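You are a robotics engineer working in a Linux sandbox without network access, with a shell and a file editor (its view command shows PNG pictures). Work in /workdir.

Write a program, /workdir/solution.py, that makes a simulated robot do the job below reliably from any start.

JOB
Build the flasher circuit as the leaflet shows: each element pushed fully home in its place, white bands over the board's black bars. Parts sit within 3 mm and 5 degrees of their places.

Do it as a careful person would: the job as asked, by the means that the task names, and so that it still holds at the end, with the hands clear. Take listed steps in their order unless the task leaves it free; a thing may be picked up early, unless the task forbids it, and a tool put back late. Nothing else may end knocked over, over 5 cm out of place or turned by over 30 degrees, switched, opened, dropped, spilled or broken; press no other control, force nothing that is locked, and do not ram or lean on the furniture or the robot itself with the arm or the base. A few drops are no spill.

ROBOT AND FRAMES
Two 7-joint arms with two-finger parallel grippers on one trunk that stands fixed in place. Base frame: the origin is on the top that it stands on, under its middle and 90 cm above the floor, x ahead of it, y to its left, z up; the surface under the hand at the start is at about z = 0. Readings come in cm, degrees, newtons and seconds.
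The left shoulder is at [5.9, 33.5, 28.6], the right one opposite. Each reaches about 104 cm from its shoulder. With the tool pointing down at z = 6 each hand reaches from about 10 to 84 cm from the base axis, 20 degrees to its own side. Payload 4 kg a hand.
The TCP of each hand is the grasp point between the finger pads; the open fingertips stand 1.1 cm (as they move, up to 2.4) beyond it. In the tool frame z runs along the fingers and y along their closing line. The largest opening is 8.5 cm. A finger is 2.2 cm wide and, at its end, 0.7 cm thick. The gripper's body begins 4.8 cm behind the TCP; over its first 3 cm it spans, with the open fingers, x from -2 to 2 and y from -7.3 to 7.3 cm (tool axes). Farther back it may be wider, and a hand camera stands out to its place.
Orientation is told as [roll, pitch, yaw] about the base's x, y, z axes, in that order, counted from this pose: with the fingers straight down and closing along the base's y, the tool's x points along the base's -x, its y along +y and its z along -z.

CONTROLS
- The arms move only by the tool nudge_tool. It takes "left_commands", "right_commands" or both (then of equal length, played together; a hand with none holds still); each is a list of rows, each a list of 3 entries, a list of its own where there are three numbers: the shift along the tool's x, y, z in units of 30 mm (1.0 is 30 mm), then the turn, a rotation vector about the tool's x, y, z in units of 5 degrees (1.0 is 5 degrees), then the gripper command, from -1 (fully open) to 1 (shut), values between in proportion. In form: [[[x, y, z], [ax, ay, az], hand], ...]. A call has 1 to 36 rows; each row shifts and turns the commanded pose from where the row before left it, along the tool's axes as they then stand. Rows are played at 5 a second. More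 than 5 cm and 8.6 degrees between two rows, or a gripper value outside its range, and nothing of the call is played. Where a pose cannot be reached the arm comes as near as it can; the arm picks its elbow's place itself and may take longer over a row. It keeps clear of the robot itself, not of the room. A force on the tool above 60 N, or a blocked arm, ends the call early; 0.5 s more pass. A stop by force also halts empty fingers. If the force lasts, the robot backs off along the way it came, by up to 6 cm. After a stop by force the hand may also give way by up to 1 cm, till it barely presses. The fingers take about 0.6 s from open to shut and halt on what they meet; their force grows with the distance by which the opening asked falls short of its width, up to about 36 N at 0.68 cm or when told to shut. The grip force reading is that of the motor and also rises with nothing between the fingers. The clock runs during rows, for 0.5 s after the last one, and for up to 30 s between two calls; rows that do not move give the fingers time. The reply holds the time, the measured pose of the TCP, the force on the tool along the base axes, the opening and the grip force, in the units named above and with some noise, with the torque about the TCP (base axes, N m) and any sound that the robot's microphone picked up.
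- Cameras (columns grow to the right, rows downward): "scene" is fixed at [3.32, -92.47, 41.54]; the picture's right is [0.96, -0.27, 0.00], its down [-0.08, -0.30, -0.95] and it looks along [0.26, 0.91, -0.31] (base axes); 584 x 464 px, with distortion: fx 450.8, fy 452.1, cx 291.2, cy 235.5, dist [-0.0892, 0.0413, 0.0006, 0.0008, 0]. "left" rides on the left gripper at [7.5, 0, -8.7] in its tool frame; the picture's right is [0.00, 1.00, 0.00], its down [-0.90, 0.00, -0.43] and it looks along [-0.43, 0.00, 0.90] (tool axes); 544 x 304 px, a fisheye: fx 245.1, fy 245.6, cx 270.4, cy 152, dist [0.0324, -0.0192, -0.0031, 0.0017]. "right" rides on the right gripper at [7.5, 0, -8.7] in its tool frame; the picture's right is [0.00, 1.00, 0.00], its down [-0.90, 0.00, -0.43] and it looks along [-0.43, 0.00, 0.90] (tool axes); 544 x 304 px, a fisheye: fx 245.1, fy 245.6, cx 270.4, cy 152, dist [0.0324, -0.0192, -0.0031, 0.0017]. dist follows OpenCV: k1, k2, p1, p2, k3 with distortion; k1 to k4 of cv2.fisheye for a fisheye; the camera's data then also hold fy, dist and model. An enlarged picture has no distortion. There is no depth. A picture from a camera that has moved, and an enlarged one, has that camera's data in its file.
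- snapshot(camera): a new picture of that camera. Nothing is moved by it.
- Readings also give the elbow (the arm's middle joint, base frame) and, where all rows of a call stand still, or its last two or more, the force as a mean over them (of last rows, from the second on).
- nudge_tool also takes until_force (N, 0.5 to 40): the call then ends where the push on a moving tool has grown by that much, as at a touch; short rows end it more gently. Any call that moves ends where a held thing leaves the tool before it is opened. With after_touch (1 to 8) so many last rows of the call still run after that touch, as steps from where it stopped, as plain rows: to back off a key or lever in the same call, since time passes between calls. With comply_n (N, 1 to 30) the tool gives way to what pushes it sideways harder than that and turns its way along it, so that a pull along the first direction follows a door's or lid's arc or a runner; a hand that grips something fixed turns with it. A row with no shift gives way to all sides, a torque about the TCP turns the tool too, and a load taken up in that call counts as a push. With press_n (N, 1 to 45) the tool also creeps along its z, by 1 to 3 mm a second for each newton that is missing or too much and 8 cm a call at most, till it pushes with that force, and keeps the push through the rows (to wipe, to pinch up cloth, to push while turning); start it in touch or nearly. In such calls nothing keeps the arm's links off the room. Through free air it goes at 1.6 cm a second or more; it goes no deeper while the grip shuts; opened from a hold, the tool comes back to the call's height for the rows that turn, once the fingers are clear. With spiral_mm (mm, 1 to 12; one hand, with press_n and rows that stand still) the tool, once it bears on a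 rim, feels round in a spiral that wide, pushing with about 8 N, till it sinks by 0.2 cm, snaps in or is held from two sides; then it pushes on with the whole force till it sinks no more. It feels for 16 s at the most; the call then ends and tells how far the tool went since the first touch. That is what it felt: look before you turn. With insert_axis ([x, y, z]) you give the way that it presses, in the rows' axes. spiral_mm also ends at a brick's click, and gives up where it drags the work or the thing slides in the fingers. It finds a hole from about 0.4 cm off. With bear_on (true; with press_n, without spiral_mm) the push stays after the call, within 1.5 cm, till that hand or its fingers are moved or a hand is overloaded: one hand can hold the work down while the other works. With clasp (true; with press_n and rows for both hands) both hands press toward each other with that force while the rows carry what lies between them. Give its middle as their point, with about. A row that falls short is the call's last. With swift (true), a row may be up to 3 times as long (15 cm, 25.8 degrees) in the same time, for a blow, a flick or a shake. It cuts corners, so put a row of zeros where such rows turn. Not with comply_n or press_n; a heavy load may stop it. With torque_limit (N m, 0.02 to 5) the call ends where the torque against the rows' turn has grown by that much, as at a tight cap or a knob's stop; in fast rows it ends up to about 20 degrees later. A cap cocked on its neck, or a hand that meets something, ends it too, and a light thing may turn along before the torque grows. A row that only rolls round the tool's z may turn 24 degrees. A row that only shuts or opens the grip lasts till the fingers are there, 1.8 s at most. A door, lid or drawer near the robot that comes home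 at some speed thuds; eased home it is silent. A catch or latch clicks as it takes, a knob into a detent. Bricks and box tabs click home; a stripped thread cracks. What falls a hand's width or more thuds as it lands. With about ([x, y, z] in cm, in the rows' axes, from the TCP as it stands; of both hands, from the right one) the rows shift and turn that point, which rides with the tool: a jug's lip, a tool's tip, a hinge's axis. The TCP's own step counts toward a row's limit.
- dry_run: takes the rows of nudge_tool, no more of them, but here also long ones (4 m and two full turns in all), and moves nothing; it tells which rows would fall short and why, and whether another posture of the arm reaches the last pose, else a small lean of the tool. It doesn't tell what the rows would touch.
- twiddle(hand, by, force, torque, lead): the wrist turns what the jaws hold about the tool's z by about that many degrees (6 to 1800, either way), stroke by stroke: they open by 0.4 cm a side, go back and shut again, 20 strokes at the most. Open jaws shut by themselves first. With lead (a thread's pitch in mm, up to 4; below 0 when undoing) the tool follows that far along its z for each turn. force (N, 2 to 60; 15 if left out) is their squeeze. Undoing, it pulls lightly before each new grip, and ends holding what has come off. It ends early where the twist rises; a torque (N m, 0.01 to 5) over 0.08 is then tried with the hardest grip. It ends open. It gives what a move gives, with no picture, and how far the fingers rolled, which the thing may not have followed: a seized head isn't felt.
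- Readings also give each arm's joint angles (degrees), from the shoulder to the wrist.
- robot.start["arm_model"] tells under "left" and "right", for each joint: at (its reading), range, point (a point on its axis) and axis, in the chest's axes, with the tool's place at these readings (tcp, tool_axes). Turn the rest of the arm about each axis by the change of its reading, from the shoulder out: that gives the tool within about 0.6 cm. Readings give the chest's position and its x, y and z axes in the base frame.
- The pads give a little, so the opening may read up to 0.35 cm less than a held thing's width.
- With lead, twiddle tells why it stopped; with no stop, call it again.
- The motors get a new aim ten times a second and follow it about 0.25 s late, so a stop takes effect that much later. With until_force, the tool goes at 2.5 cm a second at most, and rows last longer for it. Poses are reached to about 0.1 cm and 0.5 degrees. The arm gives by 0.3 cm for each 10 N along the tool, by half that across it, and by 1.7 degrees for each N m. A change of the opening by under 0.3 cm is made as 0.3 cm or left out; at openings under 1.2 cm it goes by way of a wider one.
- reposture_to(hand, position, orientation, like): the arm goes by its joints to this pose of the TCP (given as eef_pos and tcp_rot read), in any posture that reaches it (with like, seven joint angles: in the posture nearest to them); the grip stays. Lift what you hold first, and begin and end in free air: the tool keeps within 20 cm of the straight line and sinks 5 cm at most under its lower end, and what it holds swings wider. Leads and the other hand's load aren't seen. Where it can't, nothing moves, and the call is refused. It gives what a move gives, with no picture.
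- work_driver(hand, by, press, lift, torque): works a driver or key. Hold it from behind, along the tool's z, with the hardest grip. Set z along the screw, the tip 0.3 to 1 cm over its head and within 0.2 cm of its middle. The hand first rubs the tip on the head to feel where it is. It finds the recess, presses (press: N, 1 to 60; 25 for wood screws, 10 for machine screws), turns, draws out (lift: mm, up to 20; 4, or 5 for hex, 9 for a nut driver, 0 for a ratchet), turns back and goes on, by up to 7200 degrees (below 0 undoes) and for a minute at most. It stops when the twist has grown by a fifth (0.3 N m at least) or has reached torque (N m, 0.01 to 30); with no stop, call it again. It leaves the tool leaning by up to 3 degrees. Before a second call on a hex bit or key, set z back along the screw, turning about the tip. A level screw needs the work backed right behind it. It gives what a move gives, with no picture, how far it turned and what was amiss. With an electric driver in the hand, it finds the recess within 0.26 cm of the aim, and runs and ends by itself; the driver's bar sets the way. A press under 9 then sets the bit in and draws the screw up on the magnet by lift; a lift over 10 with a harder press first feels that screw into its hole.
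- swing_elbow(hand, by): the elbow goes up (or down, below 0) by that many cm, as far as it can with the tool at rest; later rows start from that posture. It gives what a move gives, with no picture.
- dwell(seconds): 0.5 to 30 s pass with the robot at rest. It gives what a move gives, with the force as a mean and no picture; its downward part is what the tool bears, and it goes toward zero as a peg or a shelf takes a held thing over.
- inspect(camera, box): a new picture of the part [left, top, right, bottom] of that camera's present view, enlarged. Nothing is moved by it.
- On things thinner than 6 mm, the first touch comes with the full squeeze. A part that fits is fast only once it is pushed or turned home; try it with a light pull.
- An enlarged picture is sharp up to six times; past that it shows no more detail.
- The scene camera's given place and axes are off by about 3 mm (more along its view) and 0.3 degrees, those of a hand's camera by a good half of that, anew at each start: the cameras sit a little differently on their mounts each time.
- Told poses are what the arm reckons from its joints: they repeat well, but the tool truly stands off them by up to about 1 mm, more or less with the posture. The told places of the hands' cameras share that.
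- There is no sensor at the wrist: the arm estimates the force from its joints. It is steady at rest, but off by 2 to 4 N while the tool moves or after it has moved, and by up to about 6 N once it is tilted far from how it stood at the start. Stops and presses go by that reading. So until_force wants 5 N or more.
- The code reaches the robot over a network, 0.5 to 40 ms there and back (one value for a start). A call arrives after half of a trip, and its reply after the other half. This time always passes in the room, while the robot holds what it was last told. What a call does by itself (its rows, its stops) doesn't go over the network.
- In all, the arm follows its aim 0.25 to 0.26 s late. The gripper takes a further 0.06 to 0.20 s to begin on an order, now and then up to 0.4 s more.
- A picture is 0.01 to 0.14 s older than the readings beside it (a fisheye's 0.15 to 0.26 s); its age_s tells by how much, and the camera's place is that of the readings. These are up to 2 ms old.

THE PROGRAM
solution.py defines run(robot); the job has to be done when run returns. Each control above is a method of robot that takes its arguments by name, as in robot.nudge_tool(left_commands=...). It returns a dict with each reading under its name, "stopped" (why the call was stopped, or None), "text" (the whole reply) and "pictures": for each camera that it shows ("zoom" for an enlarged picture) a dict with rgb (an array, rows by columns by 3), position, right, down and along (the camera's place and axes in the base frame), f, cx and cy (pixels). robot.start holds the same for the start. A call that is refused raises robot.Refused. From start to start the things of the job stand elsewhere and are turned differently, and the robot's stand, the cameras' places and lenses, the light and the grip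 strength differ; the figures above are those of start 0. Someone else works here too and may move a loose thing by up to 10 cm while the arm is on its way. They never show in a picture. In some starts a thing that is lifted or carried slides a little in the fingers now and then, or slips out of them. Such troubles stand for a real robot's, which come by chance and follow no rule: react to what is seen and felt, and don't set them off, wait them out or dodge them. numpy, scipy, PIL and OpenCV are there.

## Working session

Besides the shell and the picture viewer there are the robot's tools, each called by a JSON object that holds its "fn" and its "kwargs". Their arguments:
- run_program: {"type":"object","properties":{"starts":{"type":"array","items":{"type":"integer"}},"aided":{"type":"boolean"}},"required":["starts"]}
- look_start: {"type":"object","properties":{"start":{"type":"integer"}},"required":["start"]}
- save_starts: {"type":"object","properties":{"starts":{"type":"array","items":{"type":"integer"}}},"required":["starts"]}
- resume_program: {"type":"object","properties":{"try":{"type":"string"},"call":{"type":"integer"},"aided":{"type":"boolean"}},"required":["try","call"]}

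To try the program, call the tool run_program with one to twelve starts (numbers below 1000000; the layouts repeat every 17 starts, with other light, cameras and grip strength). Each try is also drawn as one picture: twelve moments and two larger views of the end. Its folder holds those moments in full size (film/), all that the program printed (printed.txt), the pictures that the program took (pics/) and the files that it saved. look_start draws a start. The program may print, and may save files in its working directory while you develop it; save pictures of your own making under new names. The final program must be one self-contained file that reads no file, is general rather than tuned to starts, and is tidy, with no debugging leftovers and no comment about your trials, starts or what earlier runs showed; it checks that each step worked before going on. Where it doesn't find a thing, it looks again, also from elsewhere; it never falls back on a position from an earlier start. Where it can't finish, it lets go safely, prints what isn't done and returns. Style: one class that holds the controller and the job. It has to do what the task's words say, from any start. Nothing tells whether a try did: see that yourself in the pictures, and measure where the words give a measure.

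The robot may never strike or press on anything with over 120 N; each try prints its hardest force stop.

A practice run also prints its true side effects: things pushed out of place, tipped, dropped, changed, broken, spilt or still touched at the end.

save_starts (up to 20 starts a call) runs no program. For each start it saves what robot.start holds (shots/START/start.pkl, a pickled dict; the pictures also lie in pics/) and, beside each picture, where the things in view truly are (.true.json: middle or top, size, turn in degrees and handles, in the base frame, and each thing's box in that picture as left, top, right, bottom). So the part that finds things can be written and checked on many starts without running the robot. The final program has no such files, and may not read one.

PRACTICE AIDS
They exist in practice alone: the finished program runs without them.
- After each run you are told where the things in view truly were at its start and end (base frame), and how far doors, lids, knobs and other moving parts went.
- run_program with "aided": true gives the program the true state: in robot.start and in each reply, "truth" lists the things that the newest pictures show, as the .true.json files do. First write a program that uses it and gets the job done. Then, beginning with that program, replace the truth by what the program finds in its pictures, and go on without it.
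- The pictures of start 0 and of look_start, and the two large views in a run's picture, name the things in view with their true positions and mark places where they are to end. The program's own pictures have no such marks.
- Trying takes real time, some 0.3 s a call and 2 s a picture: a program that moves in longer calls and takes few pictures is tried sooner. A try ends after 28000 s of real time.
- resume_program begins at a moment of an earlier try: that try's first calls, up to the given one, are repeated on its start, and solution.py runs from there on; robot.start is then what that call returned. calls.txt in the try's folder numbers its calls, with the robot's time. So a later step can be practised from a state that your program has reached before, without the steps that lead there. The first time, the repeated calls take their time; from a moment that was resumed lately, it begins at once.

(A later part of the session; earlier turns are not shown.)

```bash
cd /workdir/dev; cat p7_job.py wrap.py mk.sh build.sh redo.py t10.py viz.py
```

```text
    # ---- plugging in ----

    def seats(self, place):
        """The poses in which an element may sit home in a place."""
        seat = self.board @ place.frame @ shift(z=HALF[place.kind][2] + SOCKET_RIM)
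        return [seat] if place.kind in KEYED else [seat, seat @ turn(z=np.pi)]

    def hover_over(self, hand, place, back):
        """Carries an element to above its place, drawn back so that the camera sees the sockets."""
        part, options = self.held[hand], []
        for seat in self.seats(place):
            goal = seat @ inverse(part.in_hand)
            hover = shift(z=6.2) @ goal @ shift(*back)
            way = np.vstack([between(hover, shift(z=5.5) @ goal), between(shift(z=5.5) @ goal, goal, 2.0)])
            boxes = self.obstacles(seat[:3, 3], 25)
            if self.hand_clearance(shift(z=0.3) @ goal, part.width + 0.4, boxes) > 0:
                postures = self.postures(hand, hover, way)
                if len(postures):
                    options.append((self.strain(hand, postures[:1])[0], hover, way, postures))
        options.sort(key=lambda option: option[0])
        return any(self.holding(hand) and self.travel(hand, *option[1:]) for option in options)

    def socket_error(self, view, place):
        """How far from where they are expected a picture shows the marks at a place; None if it shows none."""
        marks = self.marks()
        marks, pixels = self.centre_marks(view, self.board, marks[length(marks - place.frame[:3, 3]) < 7])
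        if not len(marks):
            return None
        errors = self.ground(view, pixels, BOARD[2]) - carry(self.board, marks)
        weights = 1 / (1 + length(marks - place.frame[:3, 3]) ** 2 / 4)
        weights /= 1 + (length(errors - errors[weights.argmax()]) / 0.1) ** 2
        return weights @ errors / weights.sum()

    def line_up(self, hand, place, backs):
        """Measures the element in the fingers and the sockets under it. Gives the tool's pose for it to be home."""
        part, goal = self.held[hand], None
        for back in backs:
            if not self.hover_over(hand, place, back):
                return None
            pose = self.tool(hand) @ part.in_hand
            view = self.picture(hand, (pose[:3, 3] + self.seats(place)[0][:3, 3]) / 2, 5.0)
            if not self.gauge(hand, [view]):
                continue
            error = self.socket_error(view, place)
            goals = [shift(*(np.zeros(3) if error is None else error)) @ seat @ inverse(part.in_hand)
                     for seat in self.seats(place)]
            goal = next((goal for goal in goals if angle_of(inverse(self.aim[hand]) @ goal) < 0.4), None)
            if goal is not None and error is not None and part.turn_sure > 0.3:
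                break
        return goal

    def plug_in(self, hand, place):
        """Sets the pins into their sockets and pushes. Tells whether the element went in."""
        part = self.held[hand]
        backs = [(-2.0, 0, 0), (-3.0, 2.0, 0), (-3.0, -2.0, 0), (-0.5, 0, 0)]
        for attempt in range(3):
            goal = self.line_up(hand, place, backs[attempt:] + backs[:attempt])
            if goal is None or not self.holding(hand):
                return False
            self.play(hand, [shift(z=5.5) @ goal, shift(z=4.5) @ goal])
            self.line(hand, shift(z=PIN_LENGTH + 0.6) @ goal, step=0.5, until_force=TOUCH, rest=1)
            self.settle(hand, shift(z=PIN_LENGTH + 0.6) @ goal, rounds=2)
            self.line(hand, shift(z=-1.45) @ self.aim[hand], step=0.2, until_force=TOUCH)
            if self.holding(hand) and self.tool(hand)[2, 3] - goal[2, 3] > PIN_LENGTH - 0.45:
                self.play(hand, [], rest=4, press_n=12, spiral_mm=4, insert_axis=(-self.tool(hand)[2, :3]).tolist())
            if not self.holding(hand):
                return False
            if self.tool(hand)[2, 3] - goal[2, 3] < PIN_LENGTH - 0.35:
                snapped = "snap" in self.state["text"]
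                self.line(hand, shift(z=goal[2, 3] - 2.0 - self.aim[hand][2, 3]) @ self.aim[hand], step=0.25,
                          until_force=PUSH)
                part.snapped = snapped or "snap" in self.state["text"]
                return self.leave(hand, place)
            self.line(hand, shift(z=5.5) @ goal, step=1.5)
        return False

    def leave(self, hand, place):
        """Lets go of an element that sits in its sockets and rises clear of it."""
        part, pose = self.held[hand], self.tool(hand) @ self.held[hand].in_hand
        part.pose = min(self.seats(place), key=lambda seat: angle_of(inverse(pose) @ seat))
        self.held[hand], self.aim[hand], part.seated, place.part = None, self.tool(hand), True, part
        self.parts.append(part)
        self.set_gap(hand, part.width + 0.6)
        self.line(hand, shift(z=3.5) @ self.aim[hand], step=1.0)
        self.set_gap(hand, 6.0)
        self.line(hand, shift(z=4.5) @ self.aim[hand], rest=2)
        return True

    def judge(self, place, views):
        """What pictures tell of an element in its place: "home", "high", "turned" or "gone"."""
        part, seat = place.part, place.part.pose
        covers = [box for box in self.obstacles(seat[:3, 3], 15, part)[1:] if distance_to([box], seat[:3, 3]) > 0.3]
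        patches = self.patches(views, part.kind, seat[:3, 3], covers, detail=28.0)
        if not patches:
            return "home" if part.snapped else "high"
        pose, part.merit = self.polish(patches, part.kind, shift(z=0.3) @ seat, (0.04, 0.04, 0.4, 0.01, 0.01, 0.01))
        part.height = pose[2, 3] - seat[2, 3]
        if part.merit < (0.2 if part.kind == "link" else 0.4):
            return "gone"
        if angle_of(inverse(pose) @ self.orient(patches, part, pose, covers)) > 1 and part.kind in KEYED:
            return "turned"
        return "home" if part.height < (0.5 if part.snapped else 0.25) else "high"

    def press_home(self, hand, place):
        """Presses on the top of an element with the shut fingertips."""
        part, options = place.part, []
        top = part.pose @ shift(0.5 * ("lamp" in part.kind), 0, HALF[part.kind][2] + self.tip(0))
        for spin in np.arange(4) * np.pi / 2:
            goal = top @ turn(z=spin) @ pose_of(DOWN)
            postures = self.postures(hand, shift(z=5) @ goal, between(shift(z=5) @ goal, goal, 2.0))
            if len(postures):
                options.append((self.strain(hand, postures[:1])[0], goal, postures))
        for _, goal, postures in sorted(options, key=lambda option: option[0]):
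            if self.travel(hand, shift(z=5) @ goal, postures=postures):
                self.set_gap(hand, 0)
                self.line(hand, shift(z=-2.0) @ goal, step=0.35, until_force=PUSH)
                part.snapped |= "snap" in self.state["text"] or self.tool(hand)[2, 3] < goal[2, 3] + 0.2
                self.line(hand, shift(z=6.0) @ goal, step=1.5)
                self.set_gap(hand, 6.0)
                return self.play(hand, [], rest=1)
        return False

    def secure(self, hand, place):
        """Checks an element in its place, presses it if it stands high and frees the place if it is wrong."""
        part, point = place.part, place.part.pose[:3, 3]
        verdict = self.judge(place, [self.picture(hand, point, 4.5)])
        for _ in range(3):
            if verdict == "high":
                self.park(OTHER[hand])
                self.press_home(hand, place)
            if verdict != "home":
                verdict = self.judge(place, self.look_round(point, 21.0, 5.0))
            if verdict in ("gone", "turned"):
                place.part, part.seated = None, False
                self.search(point, 10.0)
                break
        place.done = verdict == "home"

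    # ---- the job ----

    def loose(self, kind):
        """The loose elements of a kind, those on the board and those that have given no trouble first."""
        def trouble(part):
            on_board = distance_to([self.board_box()], part.pose[None, :3, 3] - 2.5 * UP)[0] < 0
            return sum(length(miss[:2, 3] - part.pose[:2, 3]) < 3 for miss in self.misses) - 9 * on_board - part.merit

        return sorted((part for part in self.parts if part.kind == kind and not part.seated), key=trouble)

    def find(self, kind):
        """A loose element of a kind. If none is known, the table is looked over again."""
        if not self.loose(kind):
            views, height = [], self.random.uniform(36, 44)
            for hand in HANDS:
                self.park(OTHER[hand])
                views += self.scan(hand, height)
            self.recognise(views)
        return next(iter(self.loose(kind)), None)

    def fill(self, place):
        """One go at a place: picks an element, turns it upright if need be and plugs it in."""
        for hand in HANDS:
            self.get_rid(hand)
        for hand in HANDS:
            self.park(hand)
        part = self.find(place.kind)
        plan = None if part is None else self.pick(part)
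        if plan is None or plan.use == "move":
            return
        hand = plan.hand
        if plan.use == "pass":
            if not self.hand_over(hand):
                self.park(OTHER[hand])
                return
            hand = OTHER[hand]
        if self.plug_in(hand, place):
            self.secure(hand, place)

    def build(self):
        """Does the job, and prints what is left undone."""
        if not self.survey():
            print("Not done: the board was not found, so nothing was built.")
            return
        for place in self.places:
            for _ in range(10):
                if place.part is None:
                    self.fill(place)
        for hand in HANDS:
            self.get_rid(hand)
        for hand in HANDS:
            self.park(hand)
        for place in self.places:
            if not place.done:
                print("Not done: the %s at (%.1f, %.1f) on the board." % (place.kind, *place.frame[:2, 3]))


# ---- development wrapper ----
import os, pickle, re, time, traceback
cv2.setNumThreads(1)
np.set_printoptions(precision=2, suppress=True, linewidth=200)
LOG = open('log.txt', 'w', buffering=1)
TRUE = {'plug-in transistor': 'transistor', 'plug-in capacitor': 'capacitor', 'red lamp module': 'red lamp', 'green lamp module': 'green lamp', 'bridging plug': 'link', 'plug-in fuse': 'fuse', 'plug-in diode': 'diode', 'plug-in switch': 'switch'}
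def log(*a): print(*a, file=LOG)
class Spy:
    def __init__(s, r): s.r = r; s.start = r.start; s.Refused = r.Refused; s.n = 0; s.truth = r.start.get('truth')
    def __getattr__(s, name):
        f = getattr(s.r, name)
        def call(**kw):
            s.n += 1
            try: r = f(**kw)
            except s.Refused as e:
                log('  #', s.n, name, 'REFUSED', str(e)[:300]); raise
            if r.get('truth'): s.truth = r['truth']
            if name in ('nudge_tool', 'reposture_to'):
                h = kw.get('hand') or ('left' if 'left_commands' in kw else 'right')
                ex = ' | '.join(l for l in r['text'].split('\n') if not re.match(r'(left_|right_|time|chest|right joints|left joints)', l))
                opt = {k: v for k, v in kw.items() if k not in ('hand', 'position', 'orientation', 'like', 'left_commands', 'right_commands', 'insert_axis')}
                log('  #', s.n, name[:3], h[0], len(kw.get(h + '_commands', [])), opt or '', 't%.1f' % r['time'], r[h + '_eef_pos'], r[h + '_tcp_rot'], 'F', r[h + '_wrist_force'], 'gap', r[h + '_finger_gap'], np.round(r[h + '_joint angles']).astype(int), ex[:330])
            else: log('  #', s.n, name, kw)
            return r
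        return call
class Dev(Flasher):
    def say(s, *a): log('@', s.robot.n, 't%.0f' % s.state['time'], *a)
    def picture(s, *a, **k):
        v = super().picture(*a, **k); v.n = s.robot.n; v.truth = s.robot.truth; return v
    def dump(s, tag, views=(), **extra):
        d = {k: v for k, v in vars(s).items() if k not in ('robot', 'outlines', 'state')}
        d['state'] = {k: v for k, v in s.state.items() if k != 'pictures'}
        vs = [{k: ({} if k == 'maps' else x) for k, x in vars(v).items() if k != 'rgb'} for v in views]
        pickle.dump(dict(self=d, views=vs, **extra), open('%s_%04d.pkl' % (tag, s.robot.n), 'wb'))
    def off(s, kind, pose, views):
        T = [e for v in views for e in (v.truth or []) if TRUE.get(e['name'], e['name']) == kind]
        if not T: return ''
        c = pose[:3, 3] - pose[:3, 2] * (0.5 if 'lamp' in kind else 0.75)
        e = min(T[::-1], key=lambda e: round(float(np.linalg.norm(c - e['centre'])), 0))
        return 'err %s tilt %.0f/%d' % (c - e['centre'], np.degrees(np.arccos(np.clip(pose[2, 2], -1, 1))), e['tilt'])
    def survey(s):
        r = super().survey(); s.say('survey', r, len(s.parts), s.board[:2, 3], s.mount); return r
    def recognise(s, views, near=None, within=99.0):
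        s.dump('recognise', views, near=near, within=within); super().recognise(views, near, within)
        s.say('recognise', near, len(s.parts), [(p.kind, p.pose[:3, 3], round(float(p.merit), 2)) for p in s.parts if not p.seated and near is not None and length((p.pose[:3, 3] - near)[:2]) < within])
    def fill(s, place):
        s.dump('fill'); s.say('FILL', [p is place for p in s.places].index(True), place.kind, 'cpu %.0f' % time.process_time()); return super().fill(place)
    def plan_grasp(s, part):
        p = super().plan_grasp(part)
        s.say('plan', part.pose[:3, 3], p and '%s %s cost %.1f open %.1f lean %.0f' % (p.hand, p.use, p.cost, p.opening, np.degrees(np.arccos(-p.tool[2, 2]))))
        if p is None: s.dump('noplan', part=[q is part for q in s.parts].index(True))
        return p
    def refresh(s, part, views):
        s.dump('refresh', views, part=[q is part for q in s.parts].index(True)); n = s.robot.n; r = super().refresh(part, views)
        s.say('refresh', r, n, part.kind, 'm %.2f top %.2f turn %.2f level %d' % (part.merit, part.top_sure, part.turn_sure, part.level), s.off(part.kind, part.pose, views)); return r
    def grab(s, part, plan):
        r = super().grab(part, plan); s.say('grab', r, s.gap(plan.hand)); return r
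    def gauge(s, hand, views):
        s.dump('gauge', views, hand=hand); p = s.held[hand]; b = p.in_hand; r = super().gauge(hand, views); d = inverse(b) @ p.in_hand
        s.say('gauge', r, len(views), 'm %.2f top %.2f turn %.2f' % (p.merit, p.top_sure, p.turn_sure), 'moved', p.in_hand[:3, 3] - b[:3, 3], Rotation.from_matrix(d[:3, :3]).as_rotvec(degrees=True).round(1), s.off(p.kind, s.tool(hand) @ p.in_hand, views)); return r
    def hand_over(s, g):
        r = super().hand_over(g); s.say('hand_over', r); return r
    def socket_error(s, view, place):
        r = super().socket_error(view, place); s.say('socket', r); return r
    def plug_in(s, hand, place):
        r = super().plug_in(hand, place); s.say('plug_in', r, r and place.part.snapped); return r
    def judge(s, place, views):
        s.dump('judge', views, place=[p is place for p in s.places].index(True)); r = super().judge(place, views); p = place.part
        s.say('judge', r, 'm %.2f h %.2f turn %.2f' % (p.merit, getattr(p, 'height', 9), p.turn_sure), s.off(p.kind, p.pose, views)); return r
    def put_down(s, hand):
        r = super().put_down(hand); s.say('put_down', r); return r
    def let_go(s, hand):
        s.say('let_go', s.gap(hand), s.tool(hand)[:3, 3]); return super().let_go(hand)
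    def travel(s, hand, goal, *a, **k):
        r = super().travel(hand, goal, *a, **k)
        if not r: s.say('travel failed', hand, goal[:3, 3])
        return r
def run(robot):
    spy = Spy(robot)
    try:
        if RESUME:
            d = pickle.load(open(RESUME, 'rb')); start = robot.start
            spy.start = pickle.load(open(os.path.dirname(RESUME) + '/start.pkl', 'rb')); spy.n = int(RESUME[-8:-4])
            f = Dev(spy); vars(f).update(d['self']); f.survey = lambda: True
        else:
            pickle.dump(robot.start, open('start.pkl', 'wb')); f = Dev(spy)
        f.build(); f.say('END cpu %.0f' % time.process_time())
    except Exception:
        log(traceback.format_exc()); print(traceback.format_exc()[-600:])
#!/bin/bash
cd /workdir/dev; ./build.sh; (echo "import os; os.environ['OMP_NUM_THREADS']=os.environ['OPENBLAS_NUM_THREADS']='1'"; cat main.py wrap.py; echo "RESUME = '$1'") > ../solution.py; python3 -m py_compile ../solution.py
#!/bin/bash
cd /workdir/dev; cat p[0-9]_*.py | grep -v '^#GLOBALS' > main.py
from viz import *
import os,re
TRUE=NAME
import functools
@functools.lru_cache(None)
def pics_of(run):
    calls=[int(l.split()[0]) for l in open(run+'/calls.txt') if 'inspect' in l]
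    mine=[int(l.split()[1]) for l in open(run+'/log.txt') if ' inspect ' in l and 'REFUSED' not in l]
    files=sorted(glob.glob(run+'/pics/*_zoom.png'),key=lambda p:int(os.path.basename(p).split('_')[0]))
    return dict(zip(mine[::-1],files[::-1]))
def undump(path):
    d=pickle.load(open(path,'rb')); run=os.path.dirname(path)
    f=Flasher(Fake(pickle.load(open(run+'/start.pkl','rb')))); vars(f).update(d['self'])
    V=[]
    for v in d['views']:
        v=Record(**v); v.rgb=np.ascontiguousarray(cv2.imread(pics_of(run)[v.n])[...,::-1]); V.append(v)
    return f,V,d
def true_of(kind,pose,views):
    T=[e for v in views[-1:] for e in (v.truth or []) if TRUE.get(e['name'],e['name'])==kind]
    c=pose[:3,3]-pose[:3,2]*(0.5 if 'lamp' in kind else 0.75)
    return (min(T,key=lambda e:np.linalg.norm(c-e['centre'])),c) if T else (None,c)
from redo import *
ims=[];L=[]
for r,n in [(36,n) for n in (81,815,902,976,1042,1112,1244,1320)]:
    f,V,d=undump('/workdir/runs/013_start%d/gauge_%04d.pkl'%(r,n)); h=d['hand']; p=f.held[h]
    im=V[0].rgb.copy(); ims.append(im.copy()); wire(f,V[0],im,p.kind,f.tool(h)@p.in_hand,(0,255,0)); f.gauge(h,V); wire(f,V[0],im,p.kind,f.tool(h)@p.in_hand,(255,0,0)); ims.append(im); L+=[n,n]
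save('a',mont([i[60:,90:-90] for i in ims],6,270,L))
from load import *
from mont import mont
EDG=[(a,b) for a in range(8) for b in range(a) if bin(a^b).count('1')==1]
def wire(f,v,im,kind,pose,col=(0,255,0)):
    c=f.project(v,carry(pose,corners_of(HALF[kind])))
    for a,b in EDG: cv2.line(im,tuple(np.int32(c[a]*16)),tuple(np.int32(c[b]*16)),col,1,cv2.LINE_AA,4)
    if kind in PINS:
        for x,y in PINS[kind]:
            c=f.project(v,carry(pose,np.array([[x,y,-HALF[kind][2]],[x,y,-HALF[kind][2]-1.5]])))
            cv2.line(im,tuple(np.int32(c[0]*16)),tuple(np.int32(c[1]*16)),(255,0,255),1,cv2.LINE_AA,4)
        if kind in BANDED: cv2.circle(im,tuple(np.int32(f.project(v,carry(pose,np.array([[1.55,0,1.25]])))[0])),3,(255,0,0),-1)
def show(f,views,kind,pose,size=220,n=4,covers=None):
    pt=pose[:3,3]
    if covers is None: covers=[b for b in f.room()[1:] if distance_to([b],pt)>0.3]
    out=[]
    for p in f.patches(views,kind,pt,covers,detail=30,most=n):
        a,b,l=np.moveaxis(p.tones,-1,0); g=l-(a+b)/3
        rgb=np.clip(230*np.exp(np.stack([g+a,g,g+b],-1)*0.8),0,255)*(0.5+0.5*p.free[...,None])
        k=size/max(rgb.shape[:2]); q=Record(**vars(p)); q.f=p.f*k; q.middle=(p.middle+0.5)*k-0.5
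        for src in (rgb,np.dstack([p.image[...,3]*255]*3)):
            im=cv2.resize(np.uint8(src),None,fx=k,fy=k); wire(f,q,im,kind,pose); out.append(im)
    return out
def scene(p):
    f,V,d=load(p); s=pickle.load(open(p.replace('views','scene'),'rb')); f.__dict__.update(s); return f,V,d
```

```bash
cd /workdir/runs/013_start44; grep '^@' log.txt | grep -v 'travel failed' | cut -c1-190 | sed -n 1,140p
```

```text
@ 69 t103 recognise None 16 []
@ 69 t103 survey True 16 [29.68  3.41] {'left': array([ 0.09, -0.08, -0.23, -0.  ,  0.  , -0.  ,  0.  ]), 'right': array([ 0.02,  0.02,  0.05, -0.  ,  0.  , -0.  , -0.  ])}
@ 69 t103 FILL 0 transistor cpu 19
@ 69 t103 plan [ 49.52 -26.88   2.75] right plug cost 0.1 open 5.0 lean 0
@ 74 t125 refresh True 74 transistor m 1.08 top 0.71 turn 0.80 level 1 err [0.03 0.02 0.  ] tilt 0/0
@ 74 t125 plan [ 49.53 -26.88   2.75] right plug cost 0.0 open 5.0 lean 0
@ 80 t134 grab True 3.6
@ 82 t140 gauge True 1 m 1.16 top 0.55 turn 1.24 moved [-0.12 -0.07  0.06] [ 0.  -0.1  0. ] err [ 0.13 -0.01 -0.07] tilt 0/0
@ 82 t140 socket [ 0.11  0.03 -0.  ]
@ 92 t154 plug_in True True
@ 93 t154 judge home m 1.36 h -0.05 turn 1.33 err [-0.02 -0.1   0.  ] tilt 0/0
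@ 93 t154 FILL 1 transistor cpu 20
@ 117 t201 plan [12.06 14.76  2.75] right plug cost 0.2 open 5.0 lean 0
@ 122 t208 refresh True 122 transistor m 1.28 top 0.72 turn 0.88 level 1 err [ 0.08 -0.08  0.  ] tilt 0/0
@ 122 t208 plan [12.08 14.82  2.75] right plug cost 0.1 open 5.0 lean 0
@ 129 t217 grab True 3.6
@ 131 t222 gauge True 1 m 1.13 top 0.48 turn 1.27 moved [0.  0.1 0.1] [ 0.2 -1.2  0. ] err [-0.05 -0.13 -0.14] tilt 1/1
@ 131 t222 socket [-0.02  0.02 -0.  ]
@ 141 t236 plug_in True True
@ 142 t236 judge home m 0.97 h 0.01 turn 1.18 err [-0.01 -0.1   0.  ] tilt 0/0
@ 142 t236 FILL 2 capacitor cpu 21
@ 185 t313 plan [49.12 37.79  0.85] left pass cost 1.1 open 5.0 lean 0
@ 233 t396 refresh True 233 capacitor m 0.92 top 0.82 turn 0.00 level 1 err [ 0.08 -0.03 -0.05] tilt 90/90
@ 233 t396 plan [49.14 37.9   0.85] left pass cost 1.1 open 5.0 lean 0
@ 239 t404 grab True 3.6
@ 530 t929 hand_over False
@ 573 t1003 FILL 2 capacitor cpu 29
@ 576 t1010 let_go 3.6 [51.66 39.55  3.06]
@ 627 t1095 recognise [51.66 39.64  1.  ] 16 [('blue resistor', array([41.35, 40.01,  0.85]), 1.01), ('capacitor', array([51.56, 39.66,  0.85]), 0.9)]
@ 627 t1095 put_down True
@ 671 t1173 plan [  4.34 -15.24   0.85] left pass cost 1.2 open 5.0 lean 0
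@ 719 t1256 refresh True 719 capacitor m 0.94 top 0.58 turn 0.63 level 1 err [-0.15 -0.02 -0.05] tilt 90/90
@ 719 t1256 plan [  4.27 -15.22   0.85] left pass cost 1.0 open 5.0 lean 0
@ 726 t1266 grab True 3.6
@ 786 t1383 gauge True 2 m 0.93 top 0.68 turn 1.94 moved [-0.26  0.13  0.21] [-2.7 -0.1  0.1] err [ 0.05 -0.06  0.03] tilt 42/43
@ 792 t1394 hand_over True
@ 794 t1399 gauge True 1 m 0.86 top 0.51 turn 1.97 moved [ 0.05 -0.02  0.  ] [-0.  -2.1 -0. ] err [-0.01 -0.07  0.12] tilt 2/0
@ 794 t1399 socket [ 0.05  0.06 -0.  ]
@ 805 t1417 plug_in True True
@ 806 t1417 judge home m 0.95 h 0.23 turn 2.32 err [-0.02 -0.09  0.  ] tilt 0/0
@ 806 t1417 FILL 3 capacitor cpu 33
@ 807 t1421 plan [51.56 39.66  0.85] left pass cost 1.2 open 5.0 lean 0
@ 812 t1427 refresh True 812 capacitor m 0.93 top 0.83 turn 0.00 level 1 err [ 0.07 -0.06 -0.05] tilt 90/90
@ 812 t1427 plan [51.57 39.69  0.85] left pass cost 1.1 open 5.0 lean 0
@ 818 t1436 grab True 3.6
@ 823 t1443 gauge True 2 m 0.95 top 0.73 turn 1.40 moved [ 0.   -0.12 -0.01] [-2.2 -0.2 -0.1] err [ 0.04 -0.13 -0.01] tilt 43/45
@ 830 t1454 hand_over True
@ 832 t1459 gauge True 1 m 0.82 top 0.54 turn 2.27 moved [-0.06 -0.    0.04] [ 0.2 -1.3  0.1] err [ 0.06 -0.02  0.02] tilt 2/2
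@ 832 t1459 socket [ 0.06  0.02 -0.  ]
@ 841 t1472 plug_in True True
@ 842 t1472 judge home m 0.94 h 0.19 turn 2.33 err [-0.01 -0.09 -0.1 ] tilt 0/0
@ 842 t1472 FILL 4 yellow resistor cpu 34
@ 843 t1475 plan [ 40.69 -17.23   3.25] left plug cost 0.1 open 3.1 lean 0
@ 848 t1481 refresh True 848 yellow resistor m 0.98 top 0.06 turn 1.00 level 1 err [-0.08 -0.11  0.  ] tilt 0/0
@ 848 t1481 plan [ 40.42 -17.21   3.25] left plug cost 0.0 open 3.1 lean 0
@ 855 t1491 grab True 1.68
@ 857 t1493 gauge True 1 m 0.80 top 0.03 turn 1.00 moved [-0.06 -0.03  0.06] [-0.  -0.7 -0. ] err [-0.09 -0.05 -0.18] tilt 1/0
@ 857 t1493 socket [-0.01 -0.01 -0.  ]
@ 866 t1506 plug_in True True
@ 867 t1506 judge home m 0.94 h 0.05 turn 1.00 err [-0.02 -0.04  0.  ] tilt 0/0
@ 867 t1506 FILL 5 yellow resistor cpu 35
@ 868 t1509 plan [ 7.98 23.67  0.85] right pass cost 2.0 open 5.0 lean 15
@ 873 t1516 refresh True 873 yellow resistor m 0.96 top 0.52 turn 1.00 level 1 err [ 0.04 -0.07 -0.05] tilt 90/90
@ 873 t1516 plan [ 8.07 23.76  0.85] right pass cost 1.9 open 5.0 lean 15
@ 880 t1526 grab True 3.6
@ 885 t1533 gauge True 2 m 0.97 top 0.37 turn 1.00 moved [0.39 0.   0.08] [-2.1  0.1  0. ] err [-0.   -0.14  0.03] tilt 55/55
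@ 892 t1544 hand_over True
@ 894 t1550 gauge True 1 m 0.89 top 0.23 turn 1.00 moved [ 0.3   0.03 -0.06] [ 0.1 -0.2  0.1] err [-0.16 -0.1   0.07] tilt 1/1
@ 894 t1550 socket [-0.07 -0.03 -0.  ]
@ 904 t1565 plug_in True True
@ 905 t1565 judge home m 0.95 h -0.01 turn 1.00 err [-0.01 -0.04  0.  ] tilt 0/0
@ 905 t1565 FILL 6 blue resistor cpu 36
@ 906 t1571 plan [41.35 40.01  0.85] left pass cost 1.1 open 5.0 lean 0
@ 911 t1576 refresh True 911 blue resistor m 0.97 top 0.80 turn 1.00 level 1 err [ 0.07 -0.05 -0.05] tilt 90/90
@ 911 t1576 plan [41.35 40.04  0.85] left pass cost 1.1 open 5.0 lean 0
@ 918 t1586 grab True 3.6
@ 923 t1593 gauge True 2 m 0.93 top 0.48 turn 1.00 moved [ 0.11 -0.09  0.04] [ 3.8  0.3 -0. ] err [ 0.04 -0.21 -0.01] tilt 41/46
@ 930 t1605 hand_over True
@ 932 t1611 gauge True 1 m 0.87 top 0.31 turn 1.00 moved [ 0.31 -0.04 -0.52] [ -0.1 -45.1  -0.5] err [ 0.13 -0.03  0.93] tilt 45/2
@ 932 t1611 socket [ 0.06  0.04 -0.  ]
@ 938 t1629 gauge True 1 m 0.91 top 0.32 turn 1.00 moved [ 0.04  0.11 -0.03] [-0.1 -2.1 -0. ] err [-0.74 -0.05  0.55] tilt 2/45
@ 938 t1629 socket [ 0.04 -0.01 -0.  ]
@ 945 t1652 gauge True 1 m 0.95 top 0.31 turn 1.00 moved [-0.12 -0.    0.02] [-0.2  3.4  0.2] err [-0.84 -0.1   0.95] tilt 3/48
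@ 945 t1652 socket [ 0.09  0.02 -0.  ]
@ 959 t1687 plug_in False False
@ 959 t1687 FILL 6 blue resistor cpu 37
@ 968 t1710 let_go 0.0 [52.85 41.41  8.77]
@ 976 t1725 recognise [52.96 42.34  1.  ] 16 [('blue resistor', array([55.34, 45.07,  0.85]), 0.83)]
@ 976 t1725 put_down True
@ 977 t1728 plan [ 11.59 -14.83   0.85] left pass cost 1.2 open 5.0 lean 0
@ 982 t1736 refresh True 982 blue resistor m 0.90 top 0.76 turn 1.00 level 1 err [-0.04 -0.03 -0.05] tilt 90/90
@ 982 t1736 plan [ 11.45 -14.77   0.85] left pass cost 1.0 open 5.0 lean 0
@ 989 t1744 grab True 3.6
@ 997 t1759 gauge True 2 m 0.93 top 0.42 turn 1.00 moved [ 0.02  0.08 -0.05] [-0.3  0.   0.1] err [ 0.03 -0.13  0.12] tilt 45/45
@ 1003 t1771 hand_over True
@ 1005 t1777 gauge True 1 m 0.82 top 0.24 turn 1.00 moved [-0.04 -0.04  0.13] [ 0.1 -0.2  0. ] err [-0.08 -0.01  0.04] tilt 0/0
@ 1005 t1777 socket [ 0.06  0.03 -0.  ]
@ 1013 t1789 plug_in True True
@ 1014 t1789 judge home m 0.94 h 0.17 turn 1.00 err [-0.02 -0.09  0.  ] tilt 0/0
@ 1014 t1789 FILL 7 blue resistor cpu 40
@ 1015 t1795 plan [55.34 45.07  0.85] left pass cost 1.2 open 5.0 lean 0
@ 1020 t1800 refresh True 1020 blue resistor m 0.95 top 0.85 turn 1.00 level 1 err [ 0.07  0.01 -0.05] tilt 90/90
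@ 1020 t1800 plan [55.22 44.96  0.85] left pass cost 1.1 open 5.0 lean 0
@ 1027 t1810 grab True 3.6
@ 1034 t1820 gauge True 2 m 0.91 top 0.46 turn 1.00 moved [ 0.   -0.09 -0.05] [-2.1  0.1  0.1] err [ 0.02 -0.05 -0.03] tilt 43/45
@ 1041 t1832 hand_over True
@ 1043 t1838 gauge True 1 m 0.88 top 0.30 turn 1.00 moved [ 0.42 -0.04 -0.54] [-0.1 33.1 -0.3] err [-0.13 -0.03  0.71] tilt 33/2
@ 1043 t1838 socket [ 0.06  0.02 -0.  ]
@ 1049 t1857 gauge True 1 m 0.89 top 0.30 turn 1.00 moved [ 0.04  0.14 -0.06] [ 0.1  0.1 -0.1] err [-0.3  -0.15  0.76] tilt 0/33
@ 1049 t1857 socket [ 0.05 -0.01 -0.  ]
@ 1058 t1882 gauge True 1 m 0.88 top 0.30 turn 1.00 moved [ 0.02  0.   -0.03] [ 0.  0. -0.] err [-0.31 -0.1   0.73] tilt 0/33
@ 1058 t1882 socket [ 0.04  0.02 -0.  ]
@ 1065 t1900 plug_in False False
@ 1065 t1900 FILL 7 blue resistor cpu 41
@ 1068 t1908 let_go 1.68 [47.83 37.41  3.75]
@ 1077 t1925 recognise [48.81 37.91  1.  ] 16 [('blue resistor', array([49.3 , 37.27,  0.85]), 0.87)]
@ 1077 t1925 put_down True
@ 1078 t1927 plan [49.3  37.27  0.85] left pass cost 1.1 open 5.0 lean 0
@ 1083 t1932 refresh True 1083 blue resistor m 0.96 top 0.82 turn 1.00 level 1 err [ 0.03 -0.08 -0.05] tilt 90/90
@ 1083 t1932 plan [49.28 37.28  0.85] left pass cost 1.0 open 5.0 lean 0
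@ 1089 t1941 grab True 3.6
@ 1094 t1948 gauge True 2 m 0.93 top 0.50 turn 1.00 moved [ 0.11 -0.1  -0.02] [ 1.9 -0.  -0.1] err [ 0.04 -0.09 -0.05] tilt 43/45
@ 1101 t1960 hand_over True
@ 1103 t1966 gauge True 1 m 0.81 top 0.22 turn 1.00 moved [-0.06 -0.01  0.03] [-0.1  1.3 -0. ] err [ 0.01 -0.04  0.02] tilt 1/1
@ 1103 t1966 socket [ 0.07  0.06 -0.  ]
@ 1113 t1980 plug_in True True
@ 1114 t1980 judge home m 0.94 h 0.21 turn 1.00 err [-0.01 -0.09  0.  ] tilt 0/0
@ 1114 t1980 FILL 8 green lamp cpu 43
@ 1115 t1986 plan [ 28.21 -22.39   3.25] left plug cost 0.2 open 3.1 lean 0
@ 1120 t1993 refresh True 1120 green lamp m 0.95 top 0.29 turn 1.33 level 1 err [-0.13 -0.07 -0.05] tilt 0/0
@ 1120 t1993 plan [ 27.97 -22.37   3.25] left plug cost 0.0 open 3.1 lean 0
@ 1127 t2003 grab True 1.72
@ 1132 t2016 gauge True 1 m 0.86 top 0.42 turn 2.13 moved [ 0.25  0.05 -0.1 ] [ 0.  -0.7  0. ] err [-0.2  -0.08  0.11] tilt 1/0
@ 1132 t2016 socket [-0.07 -0.02 -0.  ]
@ 1142 t2042 plug_in True True
@ 1143 t2042 judge home m 0.94 h 0.01 turn 2.32 err [-0.01 -0.04 -0.05] tilt 0/0
@ 1143 t2042 FILL 9 red lamp cpu 44
@ 1144 t2048 plan [13.82 -1.69  0.85] right pass cost 1.2 open 5.0 lean 0
@ 1149 t2054 refresh True 1149 red lamp m 0.90 top 0.69 turn 0.00 level 1 err [ 0.08 -0.07 -0.05] tilt 90/90
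@ 1149 t2054 plan [13.81 -1.72  0.85] right pass cost 1.0 open 5.0 lean 0
```

```bash
cd /workdir/runs/013_start44; grep '^@' log.txt | cut -c1-150 | sed -n '/FILL 9 red/,$p' | awk '!/travel failed/ || (++n<30)' | sed -n 1,60p
```

```text
@ 1143 t2042 FILL 9 red lamp cpu 44
@ 1144 t2048 plan [13.82 -1.69  0.85] right pass cost 1.2 open 5.0 lean 0
@ 1149 t2054 refresh True 1149 red lamp m 0.90 top 0.69 turn 0.00 level 1 err [ 0.08 -0.07 -0.05] tilt 90/90
@ 1149 t2054 plan [13.81 -1.72  0.85] right pass cost 1.0 open 5.0 lean 0
@ 1156 t2063 grab True 3.6
@ 1161 t2071 gauge True 2 m 0.90 top 0.93 turn 1.74 moved [ 0.08 -0.01 -0.11] [  0.   -3.3 179.9] err [-0.04 -0.11  0.  ] tilt 43/45
@ 1168 t2083 hand_over True
@ 1170 t2086 gauge True 1 m 0.96 top 0.61 turn 2.14 moved [ 0.24 -0.   -0.18] [ -0.2 -41.8  -0.1] err [-0.14 -0.13  0.29] tilt 42/1
@ 1170 t2086 socket [-0.04 -0.04 -0.  ]
@ 1170 t2086 plug_in False False
@ 1170 t2086 FILL 9 red lamp cpu 45
@ 1170 t2086 travel failed left [47.66 37.42 10.19]
@ 1170 t2086 travel failed left [47.66 37.42 10.19]
@ 1170 t2086 travel failed left [47.66 37.42 10.19]
@ 1170 t2086 travel failed left [47.66 37.42 10.19]
@ 1170 t2086 travel failed left [47.66 37.42 10.19]
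@ 1173 t2092 let_go 1.72 [23.67 39.36  3.65]
@ 1185 t2110 recognise [22.99 40.36  1.  ] 16 [('red lamp', array([22.72, 40.38,  0.85]), 0.89), ('fuse', array([34.59, 37.36,  0.85]), 0.87)]
@ 1185 t2110 put_down True
@ 1189 t2122 plan [22.72 40.38  0.85] right pass cost 2.0 open 5.0 lean 15
@ 1194 t2130 refresh True 1194 red lamp m 0.97 top 0.77 turn 0.00 level 1 err [ 0.05 -0.04 -0.05] tilt 90/90
@ 1194 t2130 plan [22.74 40.46  0.85] right pass cost 1.9 open 5.0 lean 15
@ 1201 t2140 grab True 3.6
@ 1207 t2155 hand_over False
@ 1207 t2155 FILL 9 red lamp cpu 46
@ 1207 t2155 travel failed right [47.66 37.42  9.37]
@ 1207 t2155 travel failed right [47.66 37.42  9.37]
@ 1207 t2155 travel failed right [47.66 37.42  9.37]
@ 1207 t2155 travel failed right [47.66 37.42  9.37]
@ 1207 t2155 travel failed right [47.66 37.42  9.37]
@ 1207 t2155 travel failed right [47.66 37.42  9.37]
@ 1207 t2155 travel failed right [23.66 39.4   9.37]
@ 1207 t2155 travel failed right [23.66 39.4   9.37]
@ 1207 t2155 travel failed right [23.66 39.4   9.37]
@ 1207 t2155 travel failed right [23.66 39.4   9.37]
@ 1207 t2155 travel failed right [23.66 39.4   9.37]
@ 1210 t2164 let_go 3.6 [23.68 39.4   2.94]
@ 1221 t2184 recognise [23.68 40.01  1.  ] 16 [('fuse', array([34.58, 37.36,  0.85]), 0.87), ('red lamp', array([23.78, 40.14,  0.85]), 0.82)]
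@ 1221 t2184 put_down True
@ 1225 t2196 plan [23.78 40.14  0.85] right pass cost 2.0 open 5.0 lean 15
@ 1230 t2203 refresh True 1230 red lamp m 0.90 top 0.65 turn 0.00 level 1 err [ 0.09  0.01 -0.05] tilt 90/90
@ 1230 t2203 plan [23.79 40.01  0.85] right pass cost 1.9 open 5.0 lean 15
@ 1237 t2214 grab True 3.6
@ 1243 t2228 hand_over False
@ 1243 t2228 FILL 9 red lamp cpu 48
@ 1243 t2228 travel failed right [47.66 37.42  9.34]
@ 1243 t2228 travel failed right [47.66 37.42  9.34]
@ 1243 t2228 travel failed right [47.66 37.42  9.34]
@ 1243 t2228 travel failed right [47.66 37.42  9.34]
@ 1243 t2228 travel failed right [47.66 37.42  9.34]
@ 1243 t2228 travel failed right [47.66 37.42  9.34]
@ 1243 t2228 travel failed right [23.66 39.4   9.34]
@ 1243 t2228 travel failed right [23.66 39.4   9.34]
@ 1243 t2228 travel failed right [23.66 39.4   9.34]
@ 1243 t2228 travel failed right [23.66 39.4   9.34]
@ 1243 t2228 travel failed right [23.66 39.4   9.34]
@ 1246 t2237 let_go 3.6 [23.69 39.31  3.85]
@ 1256 t2263 recognise [23.69 39.91  1.  ] 16 [('red lamp', array([23.72, 40.59,  0.85]), 0.93), ('fuse', array([34.56, 37.38,  0.85]), 0.92)]
@ 1256 t2263 put_down True
@ 1257 t2265 plan [23.72 40.59  0.85] right pass cost 2.0 open 5.0 lean 15
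```

```bash
cd /workdir/runs/013_start44; awk '/^  # 1194 /,/^@ 1207 t2155 FILL/' log.txt | cut -c1-260; echo; cd ../013_start36; grep -n 'left the tool' log.txt ../013_start44/log.txt | cut -c1-330
```

```text
  # 1194 inspect {'camera': 'right', 'box': [206, 71, 335, 200]}
@ 1194 t2130 refresh True 1194 red lamp m 0.97 top 0.77 turn 0.00 level 1 err [ 0.05 -0.04 -0.05] tilt 90/90
@ 1194 t2130 plan [22.74 40.46  0.85] right pass cost 1.9 open 5.0 lean 15
  # 1195 nud r 1  t2130.8 [24.84, 38.74, 10.72] [0.0, 15.1, -37.0] F [1.4, -0.6, -2.1] gap 5.17 [ 65  75 -37  18  21  85  68] 
  # 1196 nud r 3  t2132.1 [23.98, 39.49, 6.82] [0.0, 15.1, -37.0] F [2.7, 1.0, -0.8] gap 5.17 [ 65  77 -36  20  21  81  68] 
  # 1197 nud r 2  t2133.0 [24.07, 39.43, 6.71] [0.0, 15.1, -37.5] F [3.4, 1.6, 0.7] gap 5.17 [ 65  77 -36  21  21  80  67] 
  # 1198 nud r 8 {'until_force': 8.0} t2135.1 [23.21, 40.06, 2.86] [0.0, 15.1, -37.5] F [0.7, 0.3, 0.1] gap 5.17 [ 66  80 -35  21  21  77  67] 
  # 1199 nud r 1  t2136.7 [23.26, 40.14, 2.87] [0.0, 15.1, -37.5] F [0.7, -1.0, -0.7] gap 3.6 [ 66  80 -35  20  21  77  67] 
  # 1200 nud r 5 {'until_force': 30} t2138.6 [23.23, 40.04, 5.87] [0.0, 15.1, -37.5] F [2.2, 0.8, -2.7] gap 3.6 [ 66  78 -35  19  21  80  67] 
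  # 1201 nud r 3  t2139.9 [23.18, 40.02, 10.97] [0.0, 15.1, -37.0] F [1.6, 1.2, -3.4] gap 3.6 [ 68  77 -35  10  20  89  68] 
@ 1201 t2140 grab True 3.6
  # 1202 nud l 1  t2141.1 [44.03, 29.94, 42.01] [0.1, -0.2, 179.9] F [-0.2, -0.6, -2.1] gap 3.4 [-1 10 -6 75  1 95 -5] 
  # 1203 nud r 33  t2148.2 [32.03, -1.25, 14.8] [0.0, -37.5, 90.0] F [3.5, -1.5, -0.9] gap 3.6 [ -4  27 -39 132 -67  17 -56] 
  # 1204 nud r 5  t2149.8 [36.05, -1.23, 18.8] [0.0, -37.5, 90.0] F [4.5, -1.1, -2.4] gap 3.6 [  1  22 -28 123 -52  30 -72] 
  # 1205 nud r 5  t2151.3 [34.48, -1.22, 21.79] [0.1, -37.6, 109.9] F [3.5, 0.1, 0.1] gap 3.6 [  2  23 -26 112 -38  49 -70] 
  # 1206 nud r 8  t2153.5 [33.58, -1.19, 21.85] [0.0, -37.3, 69.9] F [1.3, -1.1, -2.1] gap 3.6 [  9   8 -28 132 -62  19 -89] 
  # 1207 nud r 5  t2155.0 [40.03, -1.24, 25.82] [0.4, -37.4, 89.7] F [3.2, -0.1, -1.3] gap 3.6 [  4  17 -21 110 -41  46 -86] 
@ 1207 t2155 hand_over False
@ 1207 t2155 FILL 9 red lamp cpu 46

log.txt:847:  # 726 rep l 0  t1319.8 [17.16, -10.15, 9.95] [10.8, -3.8, 134.2] F [0.0, -0.9, 0.5] gap 0.0 [ 53  35 -21 105   1  41 -26] stopped (left hand): the held thing left the tool; the commanded pose is now the measured one
log.txt:1560:  # 1283 nud l 16  t2413.0 [25.67, -18.29, 12.54] [36.3, -7.5, 155.7] F [-1.5, -1.3, -0.9] gap 0.0 [ 52  39   3 101 -57  46  16] stopped in row 6 (left hand): the held thing left the tool; the commanded pose is now the measured one
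log.txt:1852:  # 1507 nud l 4  t2798.8 [54.74, 27.55, 9.23] [0.1, 0.1, -52.8] F [-1.0, 0.1, -0.7] gap 1.88 [  21   40   24   95  -20   49 -117] stopped in row 4 (left hand): the held thing left the tool; the commanded pose is now the measured one
../013_start44/log.txt:1157:  # 968 nud r 9  t1710.1 [52.85, 41.41, 8.77] [-39.9, -1.2, -179.2] F [4.4, -1.8, -0.4] gap 0.0 [ 44  82 -47  18  20  54 -46] stopped in row 9 (right hand): the held thing left the tool; the commanded pose is now the measured one
../013_start44/log.txt:2385:  # 1852 nud r 27  t3339.5 [52.17, -8.15, 31.58] [0.7, -4.2, -39.4] F [0.3, 0.9, -1.4] gap 0.0 [ 24  29 -12  67  10  82 106] heard: thud | stopped in row 6 (right hand): the held thing left the tool; the commanded pose is now the measured one
../013_start44/log.txt:2809:  # 2192 nud r 36  t3999.3 [54.83, -26.11, 28.64] [-23.4, -60.2, 5.5] F [0.5, -0.2, -3.9] gap 0.0 [ 26  16 -12 131 102  53  51] heard: thud | stopped in row 36 (right hand): the held thing left the tool; the commanded pose is now the measured one
```

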